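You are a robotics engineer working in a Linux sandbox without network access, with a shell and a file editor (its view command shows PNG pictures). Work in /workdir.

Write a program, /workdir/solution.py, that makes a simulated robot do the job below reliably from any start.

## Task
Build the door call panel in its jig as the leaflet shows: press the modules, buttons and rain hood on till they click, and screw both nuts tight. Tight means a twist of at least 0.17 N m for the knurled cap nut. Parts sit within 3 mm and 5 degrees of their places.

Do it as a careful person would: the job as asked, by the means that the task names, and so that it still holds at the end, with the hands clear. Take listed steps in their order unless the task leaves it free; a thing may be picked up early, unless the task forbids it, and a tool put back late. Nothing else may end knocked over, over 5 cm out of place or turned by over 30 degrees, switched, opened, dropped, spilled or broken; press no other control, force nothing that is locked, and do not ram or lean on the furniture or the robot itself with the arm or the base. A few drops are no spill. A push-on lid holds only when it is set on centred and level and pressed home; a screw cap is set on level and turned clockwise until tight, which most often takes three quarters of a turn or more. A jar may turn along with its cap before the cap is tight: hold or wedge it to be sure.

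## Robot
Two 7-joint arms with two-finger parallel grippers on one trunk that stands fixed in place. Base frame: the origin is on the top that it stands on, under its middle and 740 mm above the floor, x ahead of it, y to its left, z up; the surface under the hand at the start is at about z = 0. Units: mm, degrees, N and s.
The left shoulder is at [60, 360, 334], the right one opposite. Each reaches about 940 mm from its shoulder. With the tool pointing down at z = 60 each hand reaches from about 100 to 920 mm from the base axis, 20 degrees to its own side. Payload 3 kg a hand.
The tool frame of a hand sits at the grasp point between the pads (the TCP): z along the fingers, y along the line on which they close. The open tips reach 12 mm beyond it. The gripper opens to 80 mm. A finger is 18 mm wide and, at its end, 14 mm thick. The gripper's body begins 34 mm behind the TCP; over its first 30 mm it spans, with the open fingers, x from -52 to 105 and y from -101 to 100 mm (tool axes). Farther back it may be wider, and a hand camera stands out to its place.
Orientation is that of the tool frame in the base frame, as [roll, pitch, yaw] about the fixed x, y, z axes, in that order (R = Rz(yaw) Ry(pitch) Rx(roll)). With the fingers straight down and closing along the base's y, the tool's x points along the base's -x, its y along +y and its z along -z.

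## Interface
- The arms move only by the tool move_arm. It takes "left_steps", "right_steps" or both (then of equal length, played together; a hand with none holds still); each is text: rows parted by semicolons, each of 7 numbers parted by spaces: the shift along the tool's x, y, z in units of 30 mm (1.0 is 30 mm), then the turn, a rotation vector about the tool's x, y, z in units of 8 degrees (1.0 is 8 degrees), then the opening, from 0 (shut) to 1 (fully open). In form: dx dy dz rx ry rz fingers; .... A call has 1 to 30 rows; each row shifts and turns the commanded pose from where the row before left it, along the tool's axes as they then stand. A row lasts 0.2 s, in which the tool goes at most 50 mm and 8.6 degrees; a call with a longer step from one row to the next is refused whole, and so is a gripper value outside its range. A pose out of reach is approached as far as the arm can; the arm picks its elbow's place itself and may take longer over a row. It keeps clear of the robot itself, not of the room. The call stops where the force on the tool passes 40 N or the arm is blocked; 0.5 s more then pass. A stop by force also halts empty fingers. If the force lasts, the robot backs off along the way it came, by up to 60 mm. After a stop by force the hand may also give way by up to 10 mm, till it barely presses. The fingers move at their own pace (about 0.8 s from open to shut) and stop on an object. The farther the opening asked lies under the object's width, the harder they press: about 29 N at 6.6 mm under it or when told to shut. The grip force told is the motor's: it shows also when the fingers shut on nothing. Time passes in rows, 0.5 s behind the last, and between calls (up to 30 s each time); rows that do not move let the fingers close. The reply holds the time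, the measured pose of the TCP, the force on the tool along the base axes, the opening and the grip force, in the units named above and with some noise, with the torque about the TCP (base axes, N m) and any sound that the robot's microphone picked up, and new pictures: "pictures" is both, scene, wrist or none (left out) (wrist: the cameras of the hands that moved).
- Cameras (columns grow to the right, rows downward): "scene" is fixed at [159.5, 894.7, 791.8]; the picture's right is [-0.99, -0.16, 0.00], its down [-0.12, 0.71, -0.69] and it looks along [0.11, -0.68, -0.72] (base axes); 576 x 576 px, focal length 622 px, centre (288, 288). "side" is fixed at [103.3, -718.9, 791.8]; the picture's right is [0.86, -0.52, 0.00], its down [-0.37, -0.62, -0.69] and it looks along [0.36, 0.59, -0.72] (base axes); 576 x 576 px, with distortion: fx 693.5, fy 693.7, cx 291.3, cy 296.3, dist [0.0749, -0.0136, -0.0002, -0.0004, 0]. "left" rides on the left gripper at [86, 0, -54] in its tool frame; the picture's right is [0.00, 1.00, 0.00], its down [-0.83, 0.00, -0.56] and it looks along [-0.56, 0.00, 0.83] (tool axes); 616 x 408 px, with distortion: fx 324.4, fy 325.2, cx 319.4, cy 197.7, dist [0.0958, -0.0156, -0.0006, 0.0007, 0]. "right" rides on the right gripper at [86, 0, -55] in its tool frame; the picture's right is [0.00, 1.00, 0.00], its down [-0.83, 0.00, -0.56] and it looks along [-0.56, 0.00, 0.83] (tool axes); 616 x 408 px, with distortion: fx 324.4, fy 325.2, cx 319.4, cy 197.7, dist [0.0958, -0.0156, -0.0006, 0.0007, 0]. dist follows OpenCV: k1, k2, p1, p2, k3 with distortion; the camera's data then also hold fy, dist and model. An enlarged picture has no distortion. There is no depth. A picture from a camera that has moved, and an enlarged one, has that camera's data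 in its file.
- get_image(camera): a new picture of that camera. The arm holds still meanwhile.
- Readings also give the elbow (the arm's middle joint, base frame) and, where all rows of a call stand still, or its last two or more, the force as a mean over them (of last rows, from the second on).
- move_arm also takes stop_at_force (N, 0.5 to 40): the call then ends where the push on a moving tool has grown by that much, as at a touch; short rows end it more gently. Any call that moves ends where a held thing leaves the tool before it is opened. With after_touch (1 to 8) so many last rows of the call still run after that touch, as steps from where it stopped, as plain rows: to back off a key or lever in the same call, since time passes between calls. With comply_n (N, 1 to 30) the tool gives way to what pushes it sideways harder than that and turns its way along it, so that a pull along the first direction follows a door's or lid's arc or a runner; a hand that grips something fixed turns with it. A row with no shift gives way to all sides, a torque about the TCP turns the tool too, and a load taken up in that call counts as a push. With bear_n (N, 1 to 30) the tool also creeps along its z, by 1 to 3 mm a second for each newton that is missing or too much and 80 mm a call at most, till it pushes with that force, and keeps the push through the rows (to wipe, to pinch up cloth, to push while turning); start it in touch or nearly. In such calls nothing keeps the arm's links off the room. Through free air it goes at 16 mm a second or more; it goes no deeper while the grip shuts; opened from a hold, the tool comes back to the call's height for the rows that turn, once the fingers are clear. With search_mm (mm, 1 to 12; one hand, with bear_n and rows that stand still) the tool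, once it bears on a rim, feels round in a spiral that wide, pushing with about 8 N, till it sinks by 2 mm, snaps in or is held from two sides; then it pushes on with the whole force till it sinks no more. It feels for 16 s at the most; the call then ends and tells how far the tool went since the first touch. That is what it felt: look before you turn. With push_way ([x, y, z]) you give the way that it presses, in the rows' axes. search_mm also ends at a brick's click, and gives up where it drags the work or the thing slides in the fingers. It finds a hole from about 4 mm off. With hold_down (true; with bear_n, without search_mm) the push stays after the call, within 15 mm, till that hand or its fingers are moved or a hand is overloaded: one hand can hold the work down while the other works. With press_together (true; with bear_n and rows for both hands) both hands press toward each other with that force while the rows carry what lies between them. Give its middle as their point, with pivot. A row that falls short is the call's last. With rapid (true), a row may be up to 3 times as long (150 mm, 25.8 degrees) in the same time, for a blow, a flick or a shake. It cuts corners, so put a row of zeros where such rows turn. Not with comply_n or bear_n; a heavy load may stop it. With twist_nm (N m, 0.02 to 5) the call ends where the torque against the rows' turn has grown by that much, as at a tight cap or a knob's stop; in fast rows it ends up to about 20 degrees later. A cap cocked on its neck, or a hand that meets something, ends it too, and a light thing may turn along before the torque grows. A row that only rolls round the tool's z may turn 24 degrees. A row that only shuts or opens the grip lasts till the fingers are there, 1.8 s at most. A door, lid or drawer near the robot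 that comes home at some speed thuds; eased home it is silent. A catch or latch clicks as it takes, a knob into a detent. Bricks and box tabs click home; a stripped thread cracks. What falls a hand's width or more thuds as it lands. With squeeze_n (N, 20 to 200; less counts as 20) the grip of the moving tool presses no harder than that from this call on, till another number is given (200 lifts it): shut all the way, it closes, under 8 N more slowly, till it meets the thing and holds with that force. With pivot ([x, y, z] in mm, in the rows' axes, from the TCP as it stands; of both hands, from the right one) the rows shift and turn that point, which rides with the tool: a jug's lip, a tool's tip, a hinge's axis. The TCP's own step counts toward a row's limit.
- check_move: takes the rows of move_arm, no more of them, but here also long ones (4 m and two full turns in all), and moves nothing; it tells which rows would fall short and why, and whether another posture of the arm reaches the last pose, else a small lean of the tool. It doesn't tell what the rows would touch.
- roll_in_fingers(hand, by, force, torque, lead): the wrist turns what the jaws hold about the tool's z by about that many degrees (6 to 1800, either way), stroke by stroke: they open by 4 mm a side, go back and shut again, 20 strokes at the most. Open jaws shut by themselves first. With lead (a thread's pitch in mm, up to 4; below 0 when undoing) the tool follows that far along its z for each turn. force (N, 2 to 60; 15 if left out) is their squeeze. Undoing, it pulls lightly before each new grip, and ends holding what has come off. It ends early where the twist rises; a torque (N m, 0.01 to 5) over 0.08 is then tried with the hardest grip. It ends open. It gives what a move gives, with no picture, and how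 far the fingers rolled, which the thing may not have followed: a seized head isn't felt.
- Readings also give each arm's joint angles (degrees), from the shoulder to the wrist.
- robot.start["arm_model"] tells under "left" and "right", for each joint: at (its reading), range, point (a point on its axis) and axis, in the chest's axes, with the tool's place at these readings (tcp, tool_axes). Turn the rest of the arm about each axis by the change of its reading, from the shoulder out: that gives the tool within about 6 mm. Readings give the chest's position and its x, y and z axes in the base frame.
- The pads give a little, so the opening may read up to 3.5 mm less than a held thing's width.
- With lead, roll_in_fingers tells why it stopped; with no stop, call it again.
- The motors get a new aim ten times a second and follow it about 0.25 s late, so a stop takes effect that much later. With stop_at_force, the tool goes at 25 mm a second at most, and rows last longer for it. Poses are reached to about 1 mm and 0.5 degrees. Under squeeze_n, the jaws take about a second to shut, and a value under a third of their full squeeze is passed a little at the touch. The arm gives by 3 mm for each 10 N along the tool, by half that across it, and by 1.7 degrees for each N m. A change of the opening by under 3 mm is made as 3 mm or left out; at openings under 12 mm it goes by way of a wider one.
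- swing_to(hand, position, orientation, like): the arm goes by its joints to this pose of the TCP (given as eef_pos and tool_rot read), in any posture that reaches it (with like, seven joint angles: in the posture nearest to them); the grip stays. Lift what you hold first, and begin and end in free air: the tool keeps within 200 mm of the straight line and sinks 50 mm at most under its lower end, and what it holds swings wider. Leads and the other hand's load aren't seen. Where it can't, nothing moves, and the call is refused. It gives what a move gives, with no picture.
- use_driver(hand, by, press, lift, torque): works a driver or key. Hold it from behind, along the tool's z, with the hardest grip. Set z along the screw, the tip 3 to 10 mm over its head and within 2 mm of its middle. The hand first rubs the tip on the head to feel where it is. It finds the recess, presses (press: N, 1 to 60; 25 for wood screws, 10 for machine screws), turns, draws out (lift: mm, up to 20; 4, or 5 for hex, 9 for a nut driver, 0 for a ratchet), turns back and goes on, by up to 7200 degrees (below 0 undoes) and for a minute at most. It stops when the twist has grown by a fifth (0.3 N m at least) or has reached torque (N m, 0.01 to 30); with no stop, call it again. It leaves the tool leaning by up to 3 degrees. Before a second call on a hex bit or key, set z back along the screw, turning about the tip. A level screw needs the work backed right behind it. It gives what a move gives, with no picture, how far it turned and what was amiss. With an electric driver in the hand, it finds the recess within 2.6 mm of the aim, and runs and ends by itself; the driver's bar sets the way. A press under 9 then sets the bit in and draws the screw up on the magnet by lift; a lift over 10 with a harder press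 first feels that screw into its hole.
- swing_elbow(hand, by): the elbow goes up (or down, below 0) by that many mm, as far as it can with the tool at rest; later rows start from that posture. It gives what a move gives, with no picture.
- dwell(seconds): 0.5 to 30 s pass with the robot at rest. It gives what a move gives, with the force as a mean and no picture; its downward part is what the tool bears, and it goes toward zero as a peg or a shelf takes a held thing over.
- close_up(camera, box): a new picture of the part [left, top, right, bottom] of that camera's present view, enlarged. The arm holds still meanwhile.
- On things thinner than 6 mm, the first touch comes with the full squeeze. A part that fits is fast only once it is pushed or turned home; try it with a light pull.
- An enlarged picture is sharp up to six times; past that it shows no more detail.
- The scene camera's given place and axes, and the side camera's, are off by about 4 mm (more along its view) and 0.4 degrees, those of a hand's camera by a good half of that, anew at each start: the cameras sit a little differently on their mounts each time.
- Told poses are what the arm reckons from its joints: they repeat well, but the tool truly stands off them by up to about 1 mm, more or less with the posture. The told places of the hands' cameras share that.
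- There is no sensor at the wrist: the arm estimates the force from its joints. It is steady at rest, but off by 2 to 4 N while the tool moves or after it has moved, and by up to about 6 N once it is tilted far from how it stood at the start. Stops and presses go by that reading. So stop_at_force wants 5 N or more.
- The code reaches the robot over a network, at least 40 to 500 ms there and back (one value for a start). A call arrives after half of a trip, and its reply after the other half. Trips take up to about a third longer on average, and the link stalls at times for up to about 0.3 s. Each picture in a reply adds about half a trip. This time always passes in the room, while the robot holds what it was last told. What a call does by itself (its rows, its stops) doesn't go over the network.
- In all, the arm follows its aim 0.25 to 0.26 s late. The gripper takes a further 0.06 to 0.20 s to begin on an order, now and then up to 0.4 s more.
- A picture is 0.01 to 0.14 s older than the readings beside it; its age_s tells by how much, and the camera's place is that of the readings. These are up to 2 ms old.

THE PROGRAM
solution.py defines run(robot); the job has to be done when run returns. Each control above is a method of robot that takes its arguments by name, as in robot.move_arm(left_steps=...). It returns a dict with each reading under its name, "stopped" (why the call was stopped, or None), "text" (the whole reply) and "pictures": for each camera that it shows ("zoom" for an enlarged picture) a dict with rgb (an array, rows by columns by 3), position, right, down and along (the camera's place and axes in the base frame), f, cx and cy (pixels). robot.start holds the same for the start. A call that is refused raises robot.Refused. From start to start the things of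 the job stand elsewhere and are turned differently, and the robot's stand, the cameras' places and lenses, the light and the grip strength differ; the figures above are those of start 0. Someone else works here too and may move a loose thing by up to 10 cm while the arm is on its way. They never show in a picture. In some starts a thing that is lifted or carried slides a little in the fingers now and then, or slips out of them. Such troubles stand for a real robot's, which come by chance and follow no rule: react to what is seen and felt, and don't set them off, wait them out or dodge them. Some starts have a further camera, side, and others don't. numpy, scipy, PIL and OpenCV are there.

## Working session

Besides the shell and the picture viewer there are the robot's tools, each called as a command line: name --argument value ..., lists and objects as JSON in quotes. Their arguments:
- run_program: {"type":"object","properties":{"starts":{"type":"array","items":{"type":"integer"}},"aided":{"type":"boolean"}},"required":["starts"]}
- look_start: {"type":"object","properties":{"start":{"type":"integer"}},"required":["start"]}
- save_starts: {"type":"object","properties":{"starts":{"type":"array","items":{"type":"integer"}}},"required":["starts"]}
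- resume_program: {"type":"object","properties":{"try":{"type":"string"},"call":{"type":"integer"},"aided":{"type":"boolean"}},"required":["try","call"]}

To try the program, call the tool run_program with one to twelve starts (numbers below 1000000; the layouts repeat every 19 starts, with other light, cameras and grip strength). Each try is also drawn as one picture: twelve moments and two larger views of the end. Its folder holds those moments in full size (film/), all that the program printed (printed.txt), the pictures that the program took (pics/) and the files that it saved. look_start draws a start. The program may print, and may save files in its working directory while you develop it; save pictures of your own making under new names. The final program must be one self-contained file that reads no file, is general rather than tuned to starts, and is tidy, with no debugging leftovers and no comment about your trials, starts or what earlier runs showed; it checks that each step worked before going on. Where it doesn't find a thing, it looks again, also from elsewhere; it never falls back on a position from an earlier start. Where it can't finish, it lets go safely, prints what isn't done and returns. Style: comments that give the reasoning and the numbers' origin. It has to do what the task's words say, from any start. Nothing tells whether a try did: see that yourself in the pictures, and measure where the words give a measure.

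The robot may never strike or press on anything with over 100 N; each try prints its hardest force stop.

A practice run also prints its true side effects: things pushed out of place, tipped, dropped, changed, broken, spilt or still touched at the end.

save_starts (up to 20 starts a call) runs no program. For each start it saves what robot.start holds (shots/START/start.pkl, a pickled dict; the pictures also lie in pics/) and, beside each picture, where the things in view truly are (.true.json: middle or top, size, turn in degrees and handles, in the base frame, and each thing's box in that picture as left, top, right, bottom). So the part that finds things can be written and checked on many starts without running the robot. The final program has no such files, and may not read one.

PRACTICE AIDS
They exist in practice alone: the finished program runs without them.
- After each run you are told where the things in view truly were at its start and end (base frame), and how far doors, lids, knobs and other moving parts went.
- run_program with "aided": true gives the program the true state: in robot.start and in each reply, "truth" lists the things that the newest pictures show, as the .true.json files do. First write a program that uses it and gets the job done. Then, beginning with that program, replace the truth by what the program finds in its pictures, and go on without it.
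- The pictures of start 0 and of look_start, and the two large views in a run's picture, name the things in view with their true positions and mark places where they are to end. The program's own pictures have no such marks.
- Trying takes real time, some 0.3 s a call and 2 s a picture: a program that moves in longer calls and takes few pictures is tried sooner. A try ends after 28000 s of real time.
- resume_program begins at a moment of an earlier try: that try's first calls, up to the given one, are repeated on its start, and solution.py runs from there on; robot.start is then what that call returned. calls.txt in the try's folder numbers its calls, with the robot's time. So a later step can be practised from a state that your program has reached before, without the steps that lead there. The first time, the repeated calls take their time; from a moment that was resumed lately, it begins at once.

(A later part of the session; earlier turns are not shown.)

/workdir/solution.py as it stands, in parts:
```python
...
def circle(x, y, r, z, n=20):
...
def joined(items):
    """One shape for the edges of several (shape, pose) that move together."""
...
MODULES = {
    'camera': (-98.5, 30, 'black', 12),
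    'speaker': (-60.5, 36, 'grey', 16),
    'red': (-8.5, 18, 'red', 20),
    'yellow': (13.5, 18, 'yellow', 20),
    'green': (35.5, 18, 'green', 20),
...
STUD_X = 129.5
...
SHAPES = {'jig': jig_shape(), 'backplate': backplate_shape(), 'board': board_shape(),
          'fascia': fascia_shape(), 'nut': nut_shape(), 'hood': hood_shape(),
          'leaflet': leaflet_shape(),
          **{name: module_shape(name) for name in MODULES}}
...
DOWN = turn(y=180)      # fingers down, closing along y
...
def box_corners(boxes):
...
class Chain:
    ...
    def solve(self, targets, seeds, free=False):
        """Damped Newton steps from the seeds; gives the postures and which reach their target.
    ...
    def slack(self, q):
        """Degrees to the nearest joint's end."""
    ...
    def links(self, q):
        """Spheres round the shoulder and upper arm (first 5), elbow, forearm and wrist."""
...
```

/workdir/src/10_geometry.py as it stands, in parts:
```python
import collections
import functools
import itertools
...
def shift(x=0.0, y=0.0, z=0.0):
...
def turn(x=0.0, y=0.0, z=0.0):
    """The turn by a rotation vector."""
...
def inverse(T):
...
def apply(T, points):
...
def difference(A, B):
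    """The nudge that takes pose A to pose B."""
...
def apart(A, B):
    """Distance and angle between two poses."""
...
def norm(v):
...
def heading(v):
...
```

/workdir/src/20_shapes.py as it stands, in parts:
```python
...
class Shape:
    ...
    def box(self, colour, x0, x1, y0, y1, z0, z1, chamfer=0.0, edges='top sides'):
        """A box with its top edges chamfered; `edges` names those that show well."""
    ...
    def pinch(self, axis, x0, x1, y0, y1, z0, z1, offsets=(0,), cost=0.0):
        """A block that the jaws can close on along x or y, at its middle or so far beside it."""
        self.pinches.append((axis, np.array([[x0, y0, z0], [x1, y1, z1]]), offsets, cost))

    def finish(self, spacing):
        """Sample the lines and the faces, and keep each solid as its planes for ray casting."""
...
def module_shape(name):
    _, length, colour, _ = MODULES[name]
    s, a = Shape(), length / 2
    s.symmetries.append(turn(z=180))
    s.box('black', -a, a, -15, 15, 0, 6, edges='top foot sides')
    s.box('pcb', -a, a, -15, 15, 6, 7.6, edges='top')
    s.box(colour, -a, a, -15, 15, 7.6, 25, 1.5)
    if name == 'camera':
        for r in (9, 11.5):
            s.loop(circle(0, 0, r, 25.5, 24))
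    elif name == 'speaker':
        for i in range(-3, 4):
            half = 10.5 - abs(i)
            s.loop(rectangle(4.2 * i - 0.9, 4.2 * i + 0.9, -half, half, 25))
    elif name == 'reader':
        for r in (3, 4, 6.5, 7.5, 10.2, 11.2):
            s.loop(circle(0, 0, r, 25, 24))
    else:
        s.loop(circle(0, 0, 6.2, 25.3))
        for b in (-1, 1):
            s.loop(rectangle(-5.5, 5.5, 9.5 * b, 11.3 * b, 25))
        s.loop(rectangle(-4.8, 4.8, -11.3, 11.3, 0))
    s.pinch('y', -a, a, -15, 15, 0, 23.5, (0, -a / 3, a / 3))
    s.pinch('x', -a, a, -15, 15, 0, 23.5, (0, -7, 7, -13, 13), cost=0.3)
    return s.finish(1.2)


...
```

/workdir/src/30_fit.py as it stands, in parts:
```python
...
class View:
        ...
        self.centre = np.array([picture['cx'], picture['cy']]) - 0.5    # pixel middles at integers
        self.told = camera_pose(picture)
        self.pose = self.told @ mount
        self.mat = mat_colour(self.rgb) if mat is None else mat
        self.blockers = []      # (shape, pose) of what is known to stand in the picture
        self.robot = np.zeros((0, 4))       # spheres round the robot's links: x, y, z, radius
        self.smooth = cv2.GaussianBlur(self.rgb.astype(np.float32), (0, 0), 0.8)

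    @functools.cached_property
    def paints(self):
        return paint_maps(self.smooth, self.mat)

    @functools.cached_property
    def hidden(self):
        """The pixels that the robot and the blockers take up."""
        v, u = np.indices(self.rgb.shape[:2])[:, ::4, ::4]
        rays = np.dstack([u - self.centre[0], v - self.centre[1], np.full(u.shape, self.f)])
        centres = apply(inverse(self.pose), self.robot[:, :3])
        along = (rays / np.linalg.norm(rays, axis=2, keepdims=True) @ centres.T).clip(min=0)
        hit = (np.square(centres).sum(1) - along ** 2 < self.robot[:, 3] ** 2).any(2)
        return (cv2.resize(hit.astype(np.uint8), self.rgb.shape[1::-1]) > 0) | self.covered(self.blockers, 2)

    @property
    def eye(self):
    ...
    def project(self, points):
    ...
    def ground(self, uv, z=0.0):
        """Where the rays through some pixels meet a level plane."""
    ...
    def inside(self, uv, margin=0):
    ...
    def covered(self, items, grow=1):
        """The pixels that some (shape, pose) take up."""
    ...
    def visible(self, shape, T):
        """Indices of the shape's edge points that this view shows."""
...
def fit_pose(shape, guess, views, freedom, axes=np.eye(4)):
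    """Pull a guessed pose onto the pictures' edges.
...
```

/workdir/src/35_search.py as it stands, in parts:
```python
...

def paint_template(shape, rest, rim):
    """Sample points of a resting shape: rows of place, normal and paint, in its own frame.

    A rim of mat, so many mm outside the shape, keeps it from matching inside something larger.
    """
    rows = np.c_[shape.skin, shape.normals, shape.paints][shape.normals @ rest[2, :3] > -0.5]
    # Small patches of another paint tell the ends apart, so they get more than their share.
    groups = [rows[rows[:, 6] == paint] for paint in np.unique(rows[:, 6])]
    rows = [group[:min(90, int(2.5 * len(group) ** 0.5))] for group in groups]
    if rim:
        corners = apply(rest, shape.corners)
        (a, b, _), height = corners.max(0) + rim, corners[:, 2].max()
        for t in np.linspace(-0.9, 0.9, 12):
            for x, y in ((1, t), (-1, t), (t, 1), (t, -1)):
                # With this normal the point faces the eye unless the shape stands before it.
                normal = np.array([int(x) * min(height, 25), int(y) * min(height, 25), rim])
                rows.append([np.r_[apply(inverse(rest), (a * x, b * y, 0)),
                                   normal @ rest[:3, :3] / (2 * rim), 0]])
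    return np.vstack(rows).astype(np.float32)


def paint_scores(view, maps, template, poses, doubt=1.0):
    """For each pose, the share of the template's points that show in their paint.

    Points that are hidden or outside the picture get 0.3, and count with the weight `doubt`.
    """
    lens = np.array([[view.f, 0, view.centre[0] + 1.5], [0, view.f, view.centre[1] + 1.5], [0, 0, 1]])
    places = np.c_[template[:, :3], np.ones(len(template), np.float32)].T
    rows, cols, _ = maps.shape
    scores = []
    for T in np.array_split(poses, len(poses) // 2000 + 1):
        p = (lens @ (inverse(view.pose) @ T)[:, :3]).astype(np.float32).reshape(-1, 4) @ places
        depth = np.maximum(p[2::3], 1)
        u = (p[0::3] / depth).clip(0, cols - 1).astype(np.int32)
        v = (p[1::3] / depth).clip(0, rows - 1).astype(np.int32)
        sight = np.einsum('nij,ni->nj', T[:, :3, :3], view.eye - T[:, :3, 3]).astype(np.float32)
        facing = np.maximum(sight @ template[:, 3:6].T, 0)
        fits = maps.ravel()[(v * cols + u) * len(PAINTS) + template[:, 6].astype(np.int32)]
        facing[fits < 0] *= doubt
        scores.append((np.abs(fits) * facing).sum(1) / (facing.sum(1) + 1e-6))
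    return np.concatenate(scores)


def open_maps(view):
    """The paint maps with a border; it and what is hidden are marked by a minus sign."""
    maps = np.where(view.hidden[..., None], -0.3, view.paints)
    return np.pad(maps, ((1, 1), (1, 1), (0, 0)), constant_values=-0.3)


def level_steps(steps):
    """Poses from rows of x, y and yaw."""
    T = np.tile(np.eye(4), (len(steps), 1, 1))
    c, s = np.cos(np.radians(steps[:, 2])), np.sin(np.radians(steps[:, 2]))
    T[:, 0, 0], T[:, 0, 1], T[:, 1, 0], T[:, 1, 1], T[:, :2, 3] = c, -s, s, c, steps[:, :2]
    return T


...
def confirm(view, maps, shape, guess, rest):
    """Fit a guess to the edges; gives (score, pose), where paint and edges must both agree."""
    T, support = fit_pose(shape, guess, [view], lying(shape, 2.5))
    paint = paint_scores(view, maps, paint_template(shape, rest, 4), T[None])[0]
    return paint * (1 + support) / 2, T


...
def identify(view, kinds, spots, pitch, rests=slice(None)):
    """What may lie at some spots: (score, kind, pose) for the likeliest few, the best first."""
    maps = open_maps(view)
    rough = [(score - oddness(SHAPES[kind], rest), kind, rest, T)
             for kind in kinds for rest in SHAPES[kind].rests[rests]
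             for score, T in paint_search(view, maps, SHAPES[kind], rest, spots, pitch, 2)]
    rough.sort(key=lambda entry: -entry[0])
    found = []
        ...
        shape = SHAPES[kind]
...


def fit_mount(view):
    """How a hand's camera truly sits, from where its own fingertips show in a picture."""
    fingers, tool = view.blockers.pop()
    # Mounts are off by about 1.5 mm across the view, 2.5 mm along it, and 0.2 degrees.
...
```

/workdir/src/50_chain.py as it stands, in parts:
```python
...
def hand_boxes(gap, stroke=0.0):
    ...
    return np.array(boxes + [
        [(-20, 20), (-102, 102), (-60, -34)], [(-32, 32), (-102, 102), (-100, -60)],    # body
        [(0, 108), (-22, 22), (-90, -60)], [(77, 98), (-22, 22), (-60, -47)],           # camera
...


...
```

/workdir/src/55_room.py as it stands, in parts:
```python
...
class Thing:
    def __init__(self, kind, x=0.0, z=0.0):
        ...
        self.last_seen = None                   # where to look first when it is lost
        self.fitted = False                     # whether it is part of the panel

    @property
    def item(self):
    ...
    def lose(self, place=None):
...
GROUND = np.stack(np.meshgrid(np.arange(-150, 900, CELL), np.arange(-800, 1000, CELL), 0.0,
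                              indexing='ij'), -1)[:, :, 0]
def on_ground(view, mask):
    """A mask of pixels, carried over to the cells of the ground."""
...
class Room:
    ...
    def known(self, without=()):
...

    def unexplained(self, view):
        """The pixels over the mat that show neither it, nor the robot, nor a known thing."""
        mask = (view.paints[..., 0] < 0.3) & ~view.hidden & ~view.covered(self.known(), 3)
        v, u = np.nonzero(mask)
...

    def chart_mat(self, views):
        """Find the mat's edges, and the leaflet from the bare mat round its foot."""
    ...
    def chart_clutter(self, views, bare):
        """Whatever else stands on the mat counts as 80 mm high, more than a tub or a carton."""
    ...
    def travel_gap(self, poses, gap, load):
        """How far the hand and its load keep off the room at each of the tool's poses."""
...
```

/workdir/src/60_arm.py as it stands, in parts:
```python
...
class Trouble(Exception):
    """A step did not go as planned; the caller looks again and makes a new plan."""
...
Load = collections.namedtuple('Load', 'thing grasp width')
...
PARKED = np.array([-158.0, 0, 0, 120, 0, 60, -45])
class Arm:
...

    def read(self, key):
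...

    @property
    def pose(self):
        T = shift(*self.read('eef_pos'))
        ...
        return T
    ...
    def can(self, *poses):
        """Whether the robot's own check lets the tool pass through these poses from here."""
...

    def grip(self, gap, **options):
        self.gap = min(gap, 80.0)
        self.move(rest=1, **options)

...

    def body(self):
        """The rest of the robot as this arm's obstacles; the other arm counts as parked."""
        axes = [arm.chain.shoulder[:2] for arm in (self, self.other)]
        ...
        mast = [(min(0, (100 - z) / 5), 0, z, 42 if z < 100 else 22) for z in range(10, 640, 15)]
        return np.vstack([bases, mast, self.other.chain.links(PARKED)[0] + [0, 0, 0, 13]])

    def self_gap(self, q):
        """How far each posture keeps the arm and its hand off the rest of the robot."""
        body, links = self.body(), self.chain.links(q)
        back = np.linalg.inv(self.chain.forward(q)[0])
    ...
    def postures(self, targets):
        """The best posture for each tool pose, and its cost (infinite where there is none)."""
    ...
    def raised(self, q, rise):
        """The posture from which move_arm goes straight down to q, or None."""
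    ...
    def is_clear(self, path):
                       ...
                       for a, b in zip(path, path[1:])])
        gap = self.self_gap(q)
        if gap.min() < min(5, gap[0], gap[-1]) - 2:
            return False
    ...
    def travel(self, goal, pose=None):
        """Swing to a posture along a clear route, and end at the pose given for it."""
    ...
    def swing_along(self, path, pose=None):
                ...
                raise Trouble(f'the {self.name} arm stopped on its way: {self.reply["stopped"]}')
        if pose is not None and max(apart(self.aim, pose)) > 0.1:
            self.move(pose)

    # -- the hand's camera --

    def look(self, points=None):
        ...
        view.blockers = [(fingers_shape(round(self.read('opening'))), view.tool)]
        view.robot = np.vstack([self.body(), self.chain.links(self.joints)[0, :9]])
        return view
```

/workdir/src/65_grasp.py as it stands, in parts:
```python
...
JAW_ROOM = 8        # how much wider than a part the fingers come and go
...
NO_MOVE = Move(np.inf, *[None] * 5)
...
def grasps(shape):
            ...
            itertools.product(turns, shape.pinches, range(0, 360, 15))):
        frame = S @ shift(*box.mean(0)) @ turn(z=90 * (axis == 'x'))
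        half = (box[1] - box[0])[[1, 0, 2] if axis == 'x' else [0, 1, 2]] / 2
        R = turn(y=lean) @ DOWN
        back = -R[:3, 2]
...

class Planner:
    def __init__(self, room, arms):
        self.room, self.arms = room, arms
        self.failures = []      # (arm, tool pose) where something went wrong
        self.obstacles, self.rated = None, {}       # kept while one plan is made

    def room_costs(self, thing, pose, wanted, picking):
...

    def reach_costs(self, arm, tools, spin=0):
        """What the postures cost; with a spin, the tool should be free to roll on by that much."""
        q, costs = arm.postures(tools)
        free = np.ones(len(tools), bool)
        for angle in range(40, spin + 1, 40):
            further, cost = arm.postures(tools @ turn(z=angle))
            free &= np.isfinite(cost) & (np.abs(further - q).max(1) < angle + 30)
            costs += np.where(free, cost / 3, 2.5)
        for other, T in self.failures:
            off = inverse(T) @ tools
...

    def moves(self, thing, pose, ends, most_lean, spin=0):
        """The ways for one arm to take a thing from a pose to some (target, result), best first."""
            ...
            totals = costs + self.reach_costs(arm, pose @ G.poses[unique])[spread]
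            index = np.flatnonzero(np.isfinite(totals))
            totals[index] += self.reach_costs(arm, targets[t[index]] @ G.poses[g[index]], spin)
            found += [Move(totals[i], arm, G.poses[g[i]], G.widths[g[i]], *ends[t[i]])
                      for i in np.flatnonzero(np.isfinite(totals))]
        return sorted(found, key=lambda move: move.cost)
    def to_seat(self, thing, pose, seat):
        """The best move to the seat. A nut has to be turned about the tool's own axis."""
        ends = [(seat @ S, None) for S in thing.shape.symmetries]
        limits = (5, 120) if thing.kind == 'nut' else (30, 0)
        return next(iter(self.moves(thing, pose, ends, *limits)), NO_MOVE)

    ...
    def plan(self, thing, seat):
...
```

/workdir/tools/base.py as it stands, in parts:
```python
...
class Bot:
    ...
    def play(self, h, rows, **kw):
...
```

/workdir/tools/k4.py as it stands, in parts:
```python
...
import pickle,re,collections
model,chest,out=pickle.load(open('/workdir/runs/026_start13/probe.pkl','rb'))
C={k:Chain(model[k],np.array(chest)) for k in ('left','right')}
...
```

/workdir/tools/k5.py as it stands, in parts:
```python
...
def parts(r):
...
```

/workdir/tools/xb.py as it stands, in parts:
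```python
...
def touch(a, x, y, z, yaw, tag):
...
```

```bash
cd /workdir && python3 - <<'E'
def sub(f, a, b):
    s=open(f).read(); assert s.count(a)>=1,(f,a); open(f,'w').write(s.replace(a,b,1))
sub('src/50_chain.py','[(-20, 20), (-102, 102), (-60, -34)], [(-32, 32), (-102, 102), (-100, -60)],    # body','[(-20, 20), (-102, 102), (-100, -34)], [(-32, 32), (-82, 82), (-100, -60)],     # body')
sub('src/20_shapes.py','close on along x or y,','close on along an axis,')
sub('src/20_shapes.py',"""cost=0.3)
    return s.finish(1.2)""","""cost=0.3)
    s.pinch('z', -a, a, -14, 14, 0, 25, (0, -5, 5), cost=0.6)
    return s.finish(1.2)""")
f='src/65_grasp.py'
sub(f,"""        frame = S @ shift(*box.mean(0)) @ turn(z=90 * (axis == 'x'))
        half = (box[1] - box[0])[[1, 0, 2] if axis == 'x' else [0, 1, 2]] / 2
""","""        onto_axis = turn(x=90 * (axis == 'z'), z=90 * (axis == 'x'))
        frame = S @ shift(*box.mean(0)) @ onto_axis
        half = np.abs((box[1] - box[0]) @ onto_axis[:3, :3]) / 2
""")
sub(f,'''    def reach_costs(self, arm, tools, spin=0):
        """What the postures cost; with a spin, the tool should be free to roll on by that much."""
        q, costs = arm.postures(tools)
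        free = np.ones(len(tools), bool)
        for angle in range(40, spin + 1, 40):
            further, cost = arm.postures(tools @ turn(z=angle))
            free &= np.isfinite(cost) & (np.abs(further - q).max(1) < angle + 30)
            costs += np.where(free, cost / 3, 2.5)
''','''    def reach_costs(self, arm, tools, stud=None):
        """What the postures cost. A nut needs a good first turn on its stud before it is let go."""
        q, costs = arm.postures(tools)
        free = np.isfinite(costs)
        for angle in () if stud is None else (30, 60, 90, 120):
            further, cost = arm.postures(screwed(stud, angle) @ tools)
            free &= np.isfinite(cost) & (np.abs(further - q).max(1) < angle + 40)
            costs += np.where(free, cost / 6, 180 / angle)
''')
sub(f,'''class Planner:''','''def screwed(stud, angle):
    """A clockwise turn about a stud's axis."""
    return stud @ turn(z=-angle) @ inverse(stud)


class Planner:''')
sub(f,'most_lean, spin=0)','most_lean, stud=None)')
sub(f,'G.poses[g[index]], spin)','G.poses[g[index]], stud)')
sub(f,'''        """The best move to the seat. A nut has to be turned about the tool's own axis."""
''','')
sub(f,'''        limits = (5, 120) if thing.kind == 'nut' else (30, 0)
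        return next(iter(self.moves(thing, pose, ends, *limits)), NO_MOVE)''','''        return next(iter(self.moves(thing, pose, ends, 30, seat if thing.kind == 'nut' else None)), NO_MOVE)''')
sub(f,"""            index = np.flatnonzero(np.isfinite(totals))
""","""            index = np.flatnonzero(np.isfinite(totals))
            if not len(index):
                continue
""")
E
cd tools; export OMP_NUM_THREADS=1 OPENBLAS_NUM_THREADS=1; (timeout 570 python3 plan1.py 3 4 8 10 > /tmp/a.txt 2>&1 & timeout 570 python3 plan1.py 13 15 16 17 > /tmp/b.txt 2>&1; wait); cat /tmp/a.txt /tmp/b.txt
```

```text
3 T54 boa r 3.2 w11 l0/0 | spe l 4.8 w35 l-30/-30>(110,-80) | red r 8.0 w30 l0/0>(440,-113) | gre l 10.9 w25 l0/0>(97,-160) | blu l 10.0 w30 l45/-30>(390,-140) | nut r 3.6 w22 l15/15
4 T60 boa l 9.1 w11 l-30/-30 | cam r 5.2 w29 l-15/-15 | spe r 4.0 w30 l-30/-30 | gre r 8.3 w25 l0/0>(540,66) | blu r 9.1 w30 l-30/45>(110,80) | nut l 14.7 w22 l-15/-15>(270,-20) | nut r 7.8 w22 l0/0 | hoo r 6.1 w3 l0/0
8 T49 boa l 6.7 w28 l0/0>(510,-20) | boa r 3.2 w11 l0/0 | cam r 5.2 w29 l-15/-15 | spe r 4.7 w30 l-30/-30 | yel l 12.3 w25 l-15/-15>(380,-93) | yel l 7.1 w30 l-30/45>(450,-100) | nut r 7.8 w22 l0/0 | hoo r 5.8 w3 l-15/-15
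10 T48 boa l 7.6 w28 l15/15 | gre r 10.0 w30 l15/15>(77,120) | blu r 15.1 w25 l-15/-15>(103,110) | blu l 10.3 w30 l-30/45>(110,120) | nut r 5.4 w22 l-15/-15 | nut l 3.5 w22 l0/0 | hoo r 4.9 w2 l0/0
13 T63 boa l 10.4 w11 l30/30 | cam r 5.8 w29 l-15/-15 | spe r 5.5 w30 l-15/-15 | red l 9.0 w30 l0/0>(420,-13) | gre r 9.3 w30 l45/-30>(410,-20) | nut r 15.7 w22 l-15/-15 | hoo r 6.4 w2 l-30/-30
15 T72 boa l 7.9 w28 l-15/-15>(510,-180) | boa r 3.5 w28 l0/0 | cam r 5.8 w29 l-15/-15 | spe r 5.2 w30 l-30/-30 | yel r 16.8 w25 l-15/-15>(79,86) | yel l 11.6 w30 l45/-30>(90,160) | gre l 8.4 w30 l-15/-15>(490,-7) | nut r 14.0 w22 l-15/-15 | hoo r 7.7 w2 l-15/-15
16 T70 boa l 6.7 w28 l0/0>(470,-200) | boa r 3.2 w11 l0/0 | cam r 5.2 w29 l-15/-15 | spe r 5.4 w30 l-30/-30 | red l 8.6 w30 l0/0>(300,-13) | gre r 9.2 w25 l0/0>(600,-53) | nut r 7.8 w22 l0/0 | hoo r 5.6 w3 l-15/-15
17 T50 bac r 4.0 w48 l0/0 | boa l 12.6 w28 l30/30>(90,160) | boa r 4.7 w11 l15/15 | cam r 5.2 w29 l-15/-15 | spe r 4.0 w30 l-30/-30 | yel r 8.4 w30 l-30/45>(110,100) | gre l 8.3 w30 l0/0>(300,-13) | nut r 7.9 w22 l0/0 | nut r 4.6 w22 l0/0 | hoo r 5.9 w3 l-15/-15
```

```bash
cd /workdir && python3 - <<'E'
def sub(f, a, b):
    s=open(f).read(); assert s.count(a)>=1,(f,a); open(f,'w').write(s.replace(a,b,1))
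f='src/35_search.py'
s=open(f).read()
a=s.index('def paint_template'); b=s.index('def paint_scores')
s=s[:a]+'''def paint_template(shape, T, rim):
    """Sample points of a shape that lies as in a pose: rows of place, normal and paint.

    A rim of mat, so many mm outside the shape, keeps it from matching inside something larger.
    """
    up = T[2, :3]
    rows = np.c_[shape.skin, shape.normals, shape.paints][shape.normals @ up > -0.5]
    # Small patches of another paint tell the ends apart, so they get more than their share.
    groups = [rows[rows[:, 6] == paint] for paint in np.unique(rows[:, 6])]
    rows = [group[:min(90, int(2.5 * len(group) ** 0.5))] for group in groups]
    if rim:
        level, height = np.delete(np.eye(3), np.abs(up).argmax(), 0), shape.size @ np.abs(up)
        for t in np.linspace(-0.9, 0.9, 12):
            for side in np.array([(1, t), (-1, t), (t, 1), (t, -1)]) @ level:
                # With this normal the point faces the eye unless the shape stands before it.
                normal = (np.trunc(side) * min(height, 25) / rim + up) / 2
                rows.append([np.r_[shape.middle + side * (shape.size / 2 + rim) - up * height / 2, normal, 0]])
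    return np.vstack(rows).astype(np.float32)


'''+s[b:]
s=s.replace('def paint_scores(view, maps, template, poses, doubt=1.0):','def paint_scores(view, template, poses):')
s=s.replace('''its template''','its template').replace('''

    Points that are hidden or outside the picture get 0.3, and count with the weight `doubt`.
    """''','"""')
s=s.replace('rows, cols, _ = maps.shape','rows, cols, _ = view.open_paints.shape').replace('fits = maps.ravel()','fits = view.open_paints.ravel()')
s=s.replace('''        facing[fits < 0] *= doubt
        scores.append((np.abs(fits) * facing)''','''        scores.append((fits * facing)''')
a=s.index('def open_maps'); b=s.index('def level_steps'); s=s[:a]+s[b:]
s=s.replace('view, maps, ','view, ').replace('    maps = open_maps(view)\n','')
s=s.replace('def confirm(view, shape, guess, rest):','def confirm(view, shape, guess):').replace('paint_template(shape, rest, 4), T[None]','paint_template(shape, T, 4), T[None]').replace('confirm(view, shape, turned, rest)','confirm(view, shape, turned)')
s=s.replace('fingers, tool = view.blockers.pop()','(fingers, tool), view.blockers = view.blockers[0], []')
open(f,'w').write(s)
sub('src/30_fit.py','''    @property
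    def eye(self):''','''    @functools.cached_property
    def open_paints(self):
        """The paint maps with a border; there and where the robot hides things, any paint may be."""
        maps = np.where(self.hidden[..., None], 0.3, self.paints)
        return np.pad(maps, ((1, 1), (1, 1), (0, 0)), constant_values=0.3)

    @property
    def eye(self):''')
f='src/60_arm.py'
sub(f,'''    def body(self):
        """The rest of the robot as this arm's obstacles; the other arm counts as parked."""''','''    def body(self, other=PARKED):
        """The rest of the robot as this arm's obstacles, with the other arm in a posture."""''')
sub(f,'self.other.chain.links(PARKED)[0]','self.other.chain.links(other)[0]')
sub(f,'def self_gap(self, q):','def self_gap(self, q, other=PARKED):')
sub(f,'body, links = self.body(), self','body, links = self.body(other), self')
sub(f,'''        gap = self.self_gap(q)
        if gap.min()''','''        gap = self.self_gap(q, self.other.joints)
        if gap.min()''')
sub(f,'np.vstack([self.body(), self.chain','np.vstack([self.body(self.other.joints), self.chain')
sub(f,'''        if pose is not None and max(apart''','''        if pose is not None and max(apart''')
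sub(f,'''    # -- the hand's camera --
''','''    def clear_height(self, tool):
        """How far over a pose the hand and its load are free to travel; the camera needs 60 mm."""
        rises = np.arange(60, 180, 10)
        gaps = self.room.travel_gap(np.array([shift(z=z) @ tool for z in rises]), self.gap, self.load)
        return rises[gaps.clip(max=15).argmax()]

    def hover(self, tool):
        """Go to a clear height over a pose, in a posture from which the tool can come down to it."""
        (q,), (cost,) = self.postures(tool[None])
        rise = self.clear_height(tool)
        top = self.raised(q, rise) if np.isfinite(cost) else None
        if top is not None:
            self.travel(top, shift(z=rise) @ tool)
        if top is None or not self.can(tool):
            raise Trouble(f'the {self.name} arm cannot reach down there')

    def rise(self, base):
        """Go straight up to the clear height over a pose below the tool."""
        way = base[2, 3] + self.clear_height(base) - self.aim[2, 3]
        if way > 1:
            self.move(shift(z=way) @ self.aim, step=15)

    # -- the hand's camera --
''')
E
cat > src/68_finder.py <<'E'


# ---------------------------------------------------------------------------------------------
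# Finding the things
# ---------------------------------------------------------------------------------------------

SEEN = 0.42     # a right match scores 0.5 and more, a wrong one mostly under 0.35


class Finder:
    def __init__(self, room, arms):
        self.room, self.arms = room, arms

    def overlook(self, x, y, z):
        """Bring a camera to a point, looking about straight down; gives its arm."""
        # The picture's long side should run along the table's depth, and each arm keep to its side.
        yaws = np.arange(0, 360, 30)
        turns = np.array([turn(z=yaw) @ turn(y=26) @ DOWN for yaw in yaws])
        options = []
        for arm, side in zip(self.arms, (1, -1)):
            tools = np.array([shift(*([x, y, z] - (T @ arm.camera)[:3, 3])) @ T for T in turns])
            postures, costs = arm.postures(tools)
            costs += 2 + side * (2 * np.sin(np.radians(yaws)) - (y - 50) / 100)
            costs[self.room.travel_gap(tools, arm.gap, None) < 15] = np.inf
            options += zip(costs, [arm] * len(yaws), postures, tools)
        for cost, arm, q, tool in sorted(options, key=lambda option: option[0])[:4]:
            if np.isfinite(cost):
                with contextlib.suppress(Trouble):
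                    arm.travel(q, tool)
                    arm.grip(80)
                    return arm
        raise Trouble('no camera can be brought there')

    def whole_view(self, arm):
        """A picture of all that the hand sees; the first one also calibrates its camera."""
        if arm.mat is None:
            view = arm.look()
            mount, support = fit_mount(view)
            if support > 0.6:
                arm.mount, arm.mat = mount, view.mat
        return arm.look()

    def missing(self, is_long):
        return [t for t in self.room.things if t.pose is None and t.shape.is_long == is_long]

    def find_long(self, views, rests):
        for thing in self.missing(True):
            for view in views:
                cells = ndimage.binary_dilation(on_ground(view, self.room.unexplained(view, thing)), iterations=2)
                spots = GROUND[::2, ::2][cells[::2, ::2]]
                for score, _, pose in identify(view, [thing.kind], spots, 10, rests)[:1]:
                    if score > max(thing.score, SEEN):
                        thing.pose, thing.score = pose, score

    def patches(self, view):
        """Corners of the ground round each unexplained patch that could be a small part or two."""
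        count, labels = cv2.connectedComponents(cv2.morphologyEx(
            self.room.unexplained(view), cv2.MORPH_CLOSE, np.ones((5, 5))))
        found = []
        for label in range(1, count):
            uv = np.argwhere(labels == label)[:, ::-1]
            places = view.ground(uv, 10)
            low, high = places.min(0), places.max(0)
            area = len(uv) * (norm(low - view.eye) / view.f) ** 2
            # A nut covers 400 square mm, the hood up to 4000.
            if area > 150 and norm(high - low) < 170 and view.inside(uv, 3).all():
                found.append((low, high))
        return sorted(found, key=lambda corners: norm(sum(corners) / 2 - view.eye))

    def find_small(self, arm, view):
        tried = []
        while self.missing(False):
            fresh = [(low, high) for low, high in self.patches(view)
                     if all(norm(low - a) + norm(high - b) > 15 for a, b in tried)]
            if not fresh:
                return
            tried.append(fresh[0])
            middle, half = sum(fresh[0]) / 2, np.maximum((fresh[0][1] - fresh[0][0]) / 2 - 15, 15)
            zoom = arm.look(middle + np.outer((-1, 1), [*half[:2] + 30, 0]))
            spots = middle[:2] + np.mgrid[-half[0]:half[0] + 1:5, -half[1]:half[1] + 1:5].reshape(2, -1).T
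            loose = [t for t in self.room.things if not t.fitted and not t.shape.is_long]
            for score, kind, pose in identify(zoom, dict.fromkeys(t.kind for t in loose), spots, 5):
                # A part that was taken for this one elsewhere, but less surely, counts as unknown again.
                thing = min((t for t in loose if t.kind == kind), key=lambda t: t.score)
                if score > max(thing.score, SEEN):
                    thing.pose, thing.score = pose, score
                    break

    def scan(self, x, y, z):
        """Look down from a point: forget the loose things that are gone, and find missing ones."""
        arm = self.overlook(x, y, z)
        view = self.whole_view(arm)
        for thing in self.room.things:
            if thing.pose is not None and not thing.fitted:
                if paint_scores(view, paint_template(thing.shape, thing.pose, 0), thing.pose[None]) < 0.22:
                    thing.lose()
        self.find_long([view], slice(None))
        self.find_small(arm, view)

    def survey(self, dx=0, dy=0):
        """Chart the whole table from four points, 520 mm up; each sees 600 mm of its width."""
        points = [(350 + dx, y + dy, 520) for y in (590, 220, -450, -110)]
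        views = [self.whole_view(self.overlook(*point)) for point in points]
        bare = self.room.chart_mat(views)
        self.find_long(views, slice(1))
        for point in points[::-1]:
            if self.missing(False) or self.missing(True):
                self.scan(*point)
        self.room.chart_clutter(views, bare)

    def seek(self, thing):
        """Look for a thing round where it was last, and then all over the table."""
        looks = [functools.partial(self.survey, *offset) for offset in ((-80, 90), (70, -90))]
        if thing.last_seen is not None:
            x, y, _ = thing.last_seen.clip((230, -600, 0), (480, 700, 0))
            looks[:0] = [functools.partial(self.scan, x + dx, y + dy, 430)
                         for dx, dy in ((0, 0), (70, -110), (-40, 110))]
        for look in looks:
            with contextlib.suppress(Trouble):
                look()
            if thing.pose is not None:
                return True
        return False
E
cat > src/70_job.py <<'E'


# ---------------------------------------------------------------------------------------------
# The job
# ---------------------------------------------------------------------------------------------

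# The leaflet's steps: each part, its place along the panel and its height over the table.
STEPS = [('backplate', 0, 10), ('board', 0, 20),
         *[(kind, x, 21.6) for kind, (x, *_) in MODULES.items()],
         ('fascia', 0, 26), ('nut', -STUD_X, 45.5), ('nut', STUD_X, 45.5), ('hood', -117.5, 36.5)]
CLICKING = (*MODULES, 'hood')
SQUEEZE = 40        # N; enough to press a part home, and a nut slips in it before its thread suffers
THREAD = 6.5        # mm that a nut goes down its stud, at 1 mm a turn


class Job:
    def __init__(self, robot):
        self.jig, self.parts = Thing('jig'), [Thing(*step) for step in STEPS]
        self.room = Room([self.jig, *self.parts])
        self.arms = left, right = [Arm(robot, name, self.room) for name in ('left', 'right')]
        left.other, right.other = right, left
        self.finder, self.planner = Finder(self.room, self.arms), Planner(self.room, self.arms)

    # -- the panel --

    @property
    def built(self):
        """The parts that are on so far; they shift together within the jig's play."""
        return [part for part in self.parts if part.fitted] or [self.jig]

    def seat(self, part):
        base = self.built[0]
        return base.pose @ inverse(base.seat) @ part.seat

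    def view_seat(self, arm, part):
        """Take a picture round a part's seat, and measure in it where the panel stands."""
        corners = box_corners(part.shape.bounds + [[[-45, 45], [-15, 15], [0, 0]]])
        view = arm.look(apply(self.seat(part), corners))
        built = self.built
        panel = joined([(t.shape, inverse(built[0].pose) @ t.pose) for t in built])
        pose, support = fit_pose(panel, built[0].pose, [view], [1.2, 1.2, 0.7, 0.05, 0.05, 0.3])
        if support < 0.3:
            raise Trouble('the panel does not look as it should')
        change = pose @ inverse(built[0].pose)
        for thing in built:
            thing.pose = change @ thing.pose
        return view

    # -- carrying --

    def approach(self, arm, tool):
        self.planner.at = arm, tool
        arm.hover(tool)

    def pick(self, part, move):
        arm, shape = move.arm, part.shape
        arm.grip(move.width + JAW_ROOM)
        self.approach(arm, part.pose @ move.grasp)
        view = arm.look(apply(part.pose, box_corners(shape.bounds + (-12, 12))))
        score, pose = confirm(view, shape, part.pose)
        if score < SEEN:
            raise Trouble(f'the {part.kind} is not where it was')
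        part.pose, tool = pose, pose @ move.grasp
        arm.move(shift(z=arm.aim[2, 3] - tool[2, 3]) @ tool)
        if arm.touch(tool, 12) and arm.aim[2, 3] > tool[2, 3] + 2:
            raise Trouble(f'the hand met something over the {part.kind}')
        arm.grip(0, squeeze_n=SQUEEZE)
        if not -3.5 < arm.read('opening') - move.width < 1.5:
            arm.grip(max(arm.read('opening'), move.width) + JAW_ROOM)
            raise Trouble(f'the fingers did not close on the {part.kind} as planned')
        arm.load = Load(part, inverse(pose) @ arm.aim, move.width)
        part.lose()
        arm.rise(arm.aim)
        return pose

    def view_load(self, arm):
        """Measure how the part sits in the fingers: the pads leave it free in their own plane."""
        part, grasp, _ = arm.load
        corners = apply(arm.pose @ inverse(grasp), box_corners(part.shape.bounds + (-8, 8)))
        view = arm.look(corners)
        pose, support = fit_pose(part.shape, view.tool @ inverse(grasp), [view],
                                 [2, 0.3, 2, 0.7, 3, 0.7], view.tool)
        if support < 0.3:
            raise Trouble(f'the {part.kind} does not show in the fingers as it should')
        arm.load = arm.load._replace(grasp=inverse(pose) @ view.tool)

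    def lower(self, arm, target):
        """Lower the load to a pose till it touches; gives how far over that it stopped."""
        self.view_load(arm)
        tool = target @ arm.load.grasp
        arm.move(shift(z=max(arm.aim[2, 3] - tool[2, 3], 40)) @ tool)
        arm.touch(shift(z=-6) @ tool, 36)
        return arm.pose[2, 3] - tool[2, 3]

    def release(self, arm, pose):
        part, _, width = arm.load
        arm.load = None
        arm.grip(width + JAW_ROOM)
        part.pose, part.score = pose, SEEN
        arm.rise(arm.aim)

    def lay_down(self, arm, target, result):
        self.approach(arm, target @ arm.load.grasp)
        if self.lower(arm, target) > 4:
            raise Trouble('something lies in the way on the table')
        self.release(arm, result)

    # -- fitting --

    def insert(self, arm, target):
        """Bring the load down onto its seat. On a rim it would stop 4 mm and more too high."""
        part = arm.load.thing
        allowed = THREAD + 3 if part.kind == 'nut' else 2.8
        for attempt in range(3):
            height = self.lower(arm, target)
            if height > allowed and attempt:
                arm.move(rest=4, bear_n=8, search_mm=3, push_way=list(-arm.aim[2, :3]))
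                height = (arm.pose @ inverse(arm.load.grasp))[2, 3] - target[2, 3]
            if height <= allowed:
                return True
            arm.rise(target @ arm.load.grasp)
            if part.kind == 'camera' and part.tries < 3:
                break
        return False

    def free_turn(self, arm, stud, way):
        """The poses through which the hand can turn about a stud, clockwise or back."""
        q, poses = arm.joints, []
        for angle in range(10, 170, 10):
            tool = screwed(stud, way * angle) @ arm.aim
            q, reached = arm.chain.solve(tool[None], q, free=True)
            if not reached[0] or arm.chain.slack(q)[0] < 4 or arm.self_gap(q)[0] < 0:
                break
            poses.append(tool)
        while poses and not arm.can(*poses):
            poses = poses[:-2]
        return poses

    def screw(self, arm, stud, grasp):
        """Turn the nut down stroke by stroke, till it has stopped the hand twice running."""
        load, turns, stops = arm.load, 0.0, 0
        while turns < THREAD + 2 and stops < 2:
            start, poses = arm.aim, self.free_turn(arm, stud, 1)
            if not poses and turns:
                raise Trouble('the hand has no room to turn the nut')
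            # A millimetre too deep gives the 3 N that make the thread catch.
            stopped = arm.move(*[shift(z=-1 - i / 36) @ T for i, T in enumerate(poses)], twist_nm=0.35)
            stroke = apart(start, arm.pose)[1] / 360
            turns += stroke
            stops = stops + 1 if stopped and turns > THREAD - 1.5 else 0
            arm.load = None
            arm.grip(load.width + JAW_ROOM)
            if stops < 2:
                # The next grip is the planned one, centred on the nut where it now stands.
                yaw = heading(arm.aim[:3, 1]) - heading((stud @ grasp)[:3, 1])
                arm.move(stud @ shift(z=max(THREAD - 0.5 - turns, 0)) @ turn(z=yaw) @ grasp)
                arm.move(*self.free_turn(arm, stud, -1))
                arm.grip(0, squeeze_n=SQUEEZE)
            arm.load = load._replace(width=load.width * (stops < 2))
        arm.load = load
        return stops == 2

    def check_seat(self, arm, part, target):
        """Measure a part that was just let go; it counts as fitted where it lies on its seat."""
        offset = inverse(self.seat(part)) @ target
        view = self.view_seat(arm, part)
        target = self.seat(part) @ offset
        tilt = 120 / part.shape.size.max()
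        pose, support = fit_pose(part.shape, target, [view], [1, 1, 1, tilt, tilt, tilt])
        miss = np.linalg.norm(apply(pose, part.shape.corners) - apply(target, part.shape.corners), axis=1).max()
        if support < 0.3 or miss > 3:
            raise Trouble(f'the {part.kind} does not sit on its seat')
        part.pose, part.fitted = pose if part is self.parts[0] else target, True

    def fit(self, part, move):
        """Take a part to its seat and fix it there."""
        arm, symmetry = move.arm, inverse(self.seat(part)) @ move.target
        # The arm's errors change with its posture, so the seat is measured in the one that counts.
        arm.grip(move.width + JAW_ROOM)
        self.approach(arm, move.target @ move.grasp)
        self.view_seat(arm, part)
        target = self.seat(part) @ symmetry
        self.origin = self.pick(part, move)
        self.approach(arm, target @ arm.load.grasp)
        arm.sounds = ''
        if not self.insert(arm, target):
            if part.kind == 'camera':
                # Its top is square but its socket is oblong, so it may be a quarter turn off.
                arm.load = arm.load._replace(grasp=turn(z=-90) @ arm.load.grasp)
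                self.origin = self.origin @ turn(z=90)
            raise Trouble(f'the {part.kind} does not go onto its seat')
        if part.kind in CLICKING:
            # Push fits take up to 25 N, and the arm gives by 9 mm under 30 N.
            arm.move(shift(z=-16) @ arm.aim, step=1.5, stop_at_force=30)
        done = self.screw(arm, target, move.grasp) if part.kind == 'nut' else True
        self.release(arm, target)
        self.check_seat(arm, part, target)

    # -- the whole --

    def recover(self, part):
        """Put back what is held, and lift the hands clear."""
        self.planner.failures.append(self.planner.at)
        for arm in self.arms:
            if arm.load:
                with contextlib.suppress(Trouble):
                    arm.rise(arm.aim)
                    self.lay_down(arm, self.origin, self.origin)
                    return
            if arm.load:
                arm.touch(shift(z=-arm.aim[2, 3]) @ arm.aim, 0)
                self.release(arm, arm.pose @ inverse(arm.load.grasp))
            if arm.aim[2, 3] < 90:
                arm.rise(arm.aim)
        if part.pose is not None:
            part.lose()

    def advance(self, part):
        """Make one move with a part: to its seat, or to a spot for a new grip."""
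        move = self.planner.plan(part, self.seat(part))
        if move.arm is None:
            raise Trouble(f'no way is found to move the {part.kind}')
        if move.result is None:
            part.tries += 1
            self.fit(part, move)
        else:
            self.origin = self.pick(part, move)
            self.lay_down(move.arm, move.target, move.result)

    def work(self):
        for arm in self.arms:
            # The leaflet stands 265 mm high, from x = 500 on.
            up = shift(z=420 - arm.aim[2, 3]) @ arm.aim
            arm.move(shift(z=np.clip(350 - arm.aim[2, 3], 0, 100)) @ arm.aim,
                     shift(x=min(0, 520 - up[0, 3])) @ up)
        self.finder.survey()
        if self.jig.pose is None and not self.finder.seek(self.jig):
            raise Trouble('the jig is not found')
        self.jig.fitted = True
        for part in self.parts:
            for _ in range(14):
                if part.pose is None and not self.finder.seek(part):
                    raise Trouble(f'the {part.kind} is not found')
                try:
                    self.advance(part)
                except Trouble as trouble:
                    print(f'Trying again: {trouble}.')
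                    self.recover(part)
                if part.fitted:
                    break
            else:
                raise Trouble(f'the {part.kind} could not be fitted')


def run(robot):
    job = Job(robot)
    try:
        job.work()
    except Trouble as trouble:
        print(f'Giving up: {trouble}.')
    left = [part.kind for part in job.parts if not part.fitted]
    print(f'Not done: {", ".join(left)}.' if left else 'The panel is built.')
E
python3 - <<'E'
def sub(f, a, b):
    f='/workdir/'+f
    s=open(f).read(); assert s.count(a)>=1,(f,a); open(f,'w').write(s.replace(a,b,1))
sub('src/10_geometry.py','import functools','import contextlib\nimport functools')
sub('src/55_room.py','def unexplained(self, view):','def unexplained(self, view, *without):')
sub('src/55_room.py','view.covered(self.known(), 3)','view.covered(self.known(without), 3)')
sub('src/55_room.py',"part of the panel\n","part of the panel\n        self.tries = 0                          # how often it was taken to its seat\n")
sub('src/65_grasp.py',"where something went wrong\n","where something went wrong\n        self.at = None          # the same for where the work is going on\n")
sub('src/65_grasp.py',"for other, T in self.failures:","for other, T in filter(None, self.failures):")
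sub('src/60_arm.py','''    def grip(self, gap''','''    def touch(self, tool, slow):
        """Move to a pose till something is felt, the last mm at 10 mm/s; tells whether it was.

        The force reads up to 4 N off in motion; the arm's lag adds 8 N to the 8 N that stop it.
        """
        return bool(self.move(shift(z=slow) @ tool, step=10, stop_at_force=8)
                    or self.move(tool, step=2, stop_at_force=8))

    def grip(self, gap''')
sub('src/60_arm.py','''        self.gap = min(gap, 80.0)
        self.move(rest=1, **options)''','''        if gap != self.gap:
            self.gap = min(gap, 80.0)
            self.move(rest=1, **options)''')
E
cat > tools/dbg.py <<'E'


# ---- development logging ----
import os, sys, time
np.set_printoptions(precision=2, suppress=True, linewidth=200)
_S = dict(n=0, t=0.0, calls=0, robot=None, truth=None)
_LOG = open('log.txt', 'w', buffering=1)
def log(*a): print('%4d %6.1f' % (_S['calls'], _S['t']), *a, file=_LOG)
def ypr(T): return ' '.join('%.1f' % v for v in np.r_[T[:3, 3], Rotation.from_matrix(T[:3, :3]).as_euler('xyz', degrees=True)])
def vec(v): return '[' + ' '.join('%.2f' % x for x in v) + ']'
def _wrap(owner, name, after):
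    old = owner[name] if isinstance(owner, dict) else getattr(owner, name)
    def new(*a, **k):
        r = old(*a, **k); after(r, *a, **k); return r
    owner.__setitem__(name, new) if isinstance(owner, dict) else setattr(owner, name, new)
def _save(view, items, tag):
    im = view.rgb.copy()
    for shape, T in items:
        for u, v in view.project(apply(T, shape.points[view.visible(shape, T)])):
            cv2.circle(im, (int(u * 16), int(v * 16)), 10, (255, 0, 255), -1, cv2.LINE_AA, 4)
    name = 'o%04d_%s.jpg' % (_S['calls'], tag); cv2.imwrite(name, im[..., ::-1], [cv2.IMWRITE_JPEG_QUALITY, 88])
def _kind(shape): return next((k for k, s in SHAPES.items() if s is shape), 'panel')
def _fit(r, shape, guess, views, freedom, axes=np.eye(4)):
    f = sys._getframe(2); who = f.f_code.co_name
    if who == 'confirm': return
    d = difference(guess, r[0]); R = axes[:3, :3]
    log('  fit', who, _kind(shape), 'sup %.2f' % r[1], 'by', vec(np.r_[d[:3] @ R, d[3:] @ R]), '' if who in ('view_load', 'fit_mount') else ypr(r[0]))
    _save(views[0], [(shape, r[0])], who + '_' + _kind(shape))
_wrap(globals(), 'fit_pose', _fit)
def _confirm(r, view, shape, guess):
    if sys._getframe(2).f_code.co_name == 'identify': return
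    log('  confirm', _kind(shape), 'score %.2f' % r[0], 'by', vec(difference(guess, r[1])), ypr(r[1])); _save(view, [(shape, r[1])], 'confirm_' + _kind(shape))
_wrap(globals(), 'confirm', _confirm)
def _identify(r, view, kinds, spots, pitch, *a):
    second = next((e for e in r if e[1] != r[0][1]), None) if r else None
    log('  identify', len(spots), '%.2f %s %s' % (r[0][0], r[0][1], ypr(r[0][2])) if r else list(kinds), '| %.2f %s' % second[:2] if second else '')
    if r and (pitch < 10 or r[0][0] > .4): _save(view, [(SHAPES[r[0][1]], r[0][2])], 'id_' + r[0][1])
_wrap(globals(), 'identify', _identify)
def _lean(T): return round(math.copysign(math.degrees(math.acos(min(1, -T[2, 2]))), T[2, 0]))
def _plan(m, self, thing, seat):
    log('PLAN', thing.kind, 'cpu %.0f' % time.process_time(), *([] if m.arm is None else [m.arm.name, 'cost %.1f w %.0f lean %d/%d' % (m.cost, m.width, _lean(thing.pose @ m.grasp), _lean(m.target @ m.grasp)), 'G', ypr(m.grasp), '->', 'seat' if m.result is None else ypr(m.result)]))
_wrap(Planner, 'plan', _plan)
_wrap(Job, 'lower', lambda r, self, arm, target: log('  lower %.2f' % r, 'off', vec(difference(target @ arm.load.grasp, arm.pose))))
_note = Arm.note
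def note(self, reply):
    _S['t'] = reply['time']
    extra = [l[:130] for l in reply['text'].split('\n') if not l.startswith(('left_', 'right_', 'chest', 'time', 'stops so')) and 'joints allow' not in l and 'changed by as much' not in l]
    f = sys._getframe(2); who = f.f_code.co_name
    if extra or reply['stopped'] or who == 'grip' and self.gap == 0 and f.f_back.f_code.co_name != 'screw':
        n = self.name
        log('   ', who, n[0], 'z %.1f' % reply[n + '_eef_pos'][2], 'F', reply[n + '_contact_force'], 'M', reply[n + '_moment'], 'o', reply[n + '_opening'], reply[n + '_grip_force'], 'STOP' if reply['stopped'] else '', *extra)
    _note(self, reply)
Arm.note = note
def _ti(self, *a): Exception.__init__(self, *a); log('TROUBLE', *a)
Trouble.__init__ = _ti
class Spy:
    def __init__(self, robot): self._r = robot
    def __getattr__(self, k):
        v = getattr(self._r, k)
        if k in ('start', 'Refused'): return v
        def call(**kw):
            _S['calls'] += 1
            r = v(**kw)
            if r.get('truth'): _S['truth'] = r['truth']
            return r
        return call
def _truth(r, self, arm, part, *a):
    for t in _S['truth'] or []:
        if part.kind in t['name'] and norm(np.array(t['centre']) - part.middle) < 30: log('  truth', t['name'], t['centre'], t['yaw'], t.get('tilt'), 'mine', vec(part.middle), '%.1f' % heading(part.pose[:3, 0]))
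_wrap(Job, 'check_seat', _truth)
_run = run
def run(robot):
    _run(Spy(robot)); log('END cpu %.0f' % time.process_time())
E
tools/mk2.sh tools/dbg.py && python3 -c "
import os; os.chdir('/tmp'); exec(open('/workdir/solution.py').read())"
```

```text
(no output)
```

run_program --starts '[18]' --aided true

```text
start 18: the program ran to its end; ended at 416 s after 233 calls; force stops 0; side effects: none; picture: runs/027_start18/film.png
truly, at the start (base frame, mm): panel backplate middle [345.0, 41.0, 21.0], turned -96.0 degrees; long bus board middle [322.0, 329.0, 9.0], turned -51.0 degrees; panel fascia middle [456.0, 91.0, 10.0], turned -89.0 degrees; camera module middle [460.0, -260.0, 13.0], turned 108.0 degrees; speaker module middle [363.0, -207.0, 13.0], turned 60.0 degrees; red flat button middle [487.0, -194.0, 9.0], turned -22.0 degrees; yellow flat button middle [432.0, -330.0, 9.0], turned 47.0 degrees; green flat button middle [173.0, -79.0, 9.0], turned 138.0 degrees; blue flat button middle [431.0, -190.0, 9.0], turned 97.0 degrees; reader module middle [489.0, -110.0, 13.0], turned 141.0 degrees; knurled cap nut middle [279.0, -226.0, 7.0], turned -1.0 degrees; knurled cap nut middle [359.0, -431.0, 7.0], turned 85.0 degrees; rain hood middle [70.0, -211.0, 17.0], turned 42.0 degrees; leaflet middle [666.0, 24.0, 133.0], turned -93.0 degrees; sealed screw tub middle [696.0, -450.0, 32.0], turned -86.0 degrees
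truly, at the end (base frame, mm): panel backplate middle [255.0, 49.0, 31.0], turned -90.0 degrees; long bus board middle [322.0, 329.0, 9.0], turned -51.0 degrees; panel fascia middle [456.0, 91.0, 10.0], turned -89.0 degrees; camera module middle [460.0, -260.0, 13.0], turned 108.0 degrees; speaker module middle [363.0, -207.0, 13.0], turned 60.0 degrees; red flat button middle [487.0, -194.0, 9.0], turned -22.0 degrees; yellow flat button middle [432.0, -330.0, 9.0], turned 47.0 degrees; green flat button middle [173.0, -79.0, 9.0], turned 138.0 degrees; blue flat button middle [431.0, -190.0, 9.0], turned 97.0 degrees; reader module middle [489.0, -110.0, 13.0], turned 141.0 degrees; knurled cap nut middle [279.0, -226.0, 7.0], turned -1.0 degrees; knurled cap nut middle [359.0, -431.0, 7.0], turned 85.0 degrees; rain hood middle [70.0, -211.0, 17.0], turned 42.0 degrees
Trying again: the backplate is not where it was.
Trying again: the backplate does not sit on its seat.
Trying again: no way is found to move the backplate.
Trying again: no way is found to move the backplate.
Trying again: no way is found to move the backplate.
Trying again: no way is found to move the backplate.
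Trying again: no way is found to move the backplate.
Trying again: no way is found to move the backplate.
Trying again: no way is found to move the backplate.
Trying again: no way is found to move the backplate.
Trying again: no way is found to move the backplate.
Trying again: no way is found to move the backplate.
Trying again: no way is found to move the backplate.
Trying again: no way is found to move the backplate.
Giving up: the backplate could not be fitted.
Not done: backplate, board, camera, speaker, red, yellow, green, blue, reader, fascia, nut, nut, hood.
```

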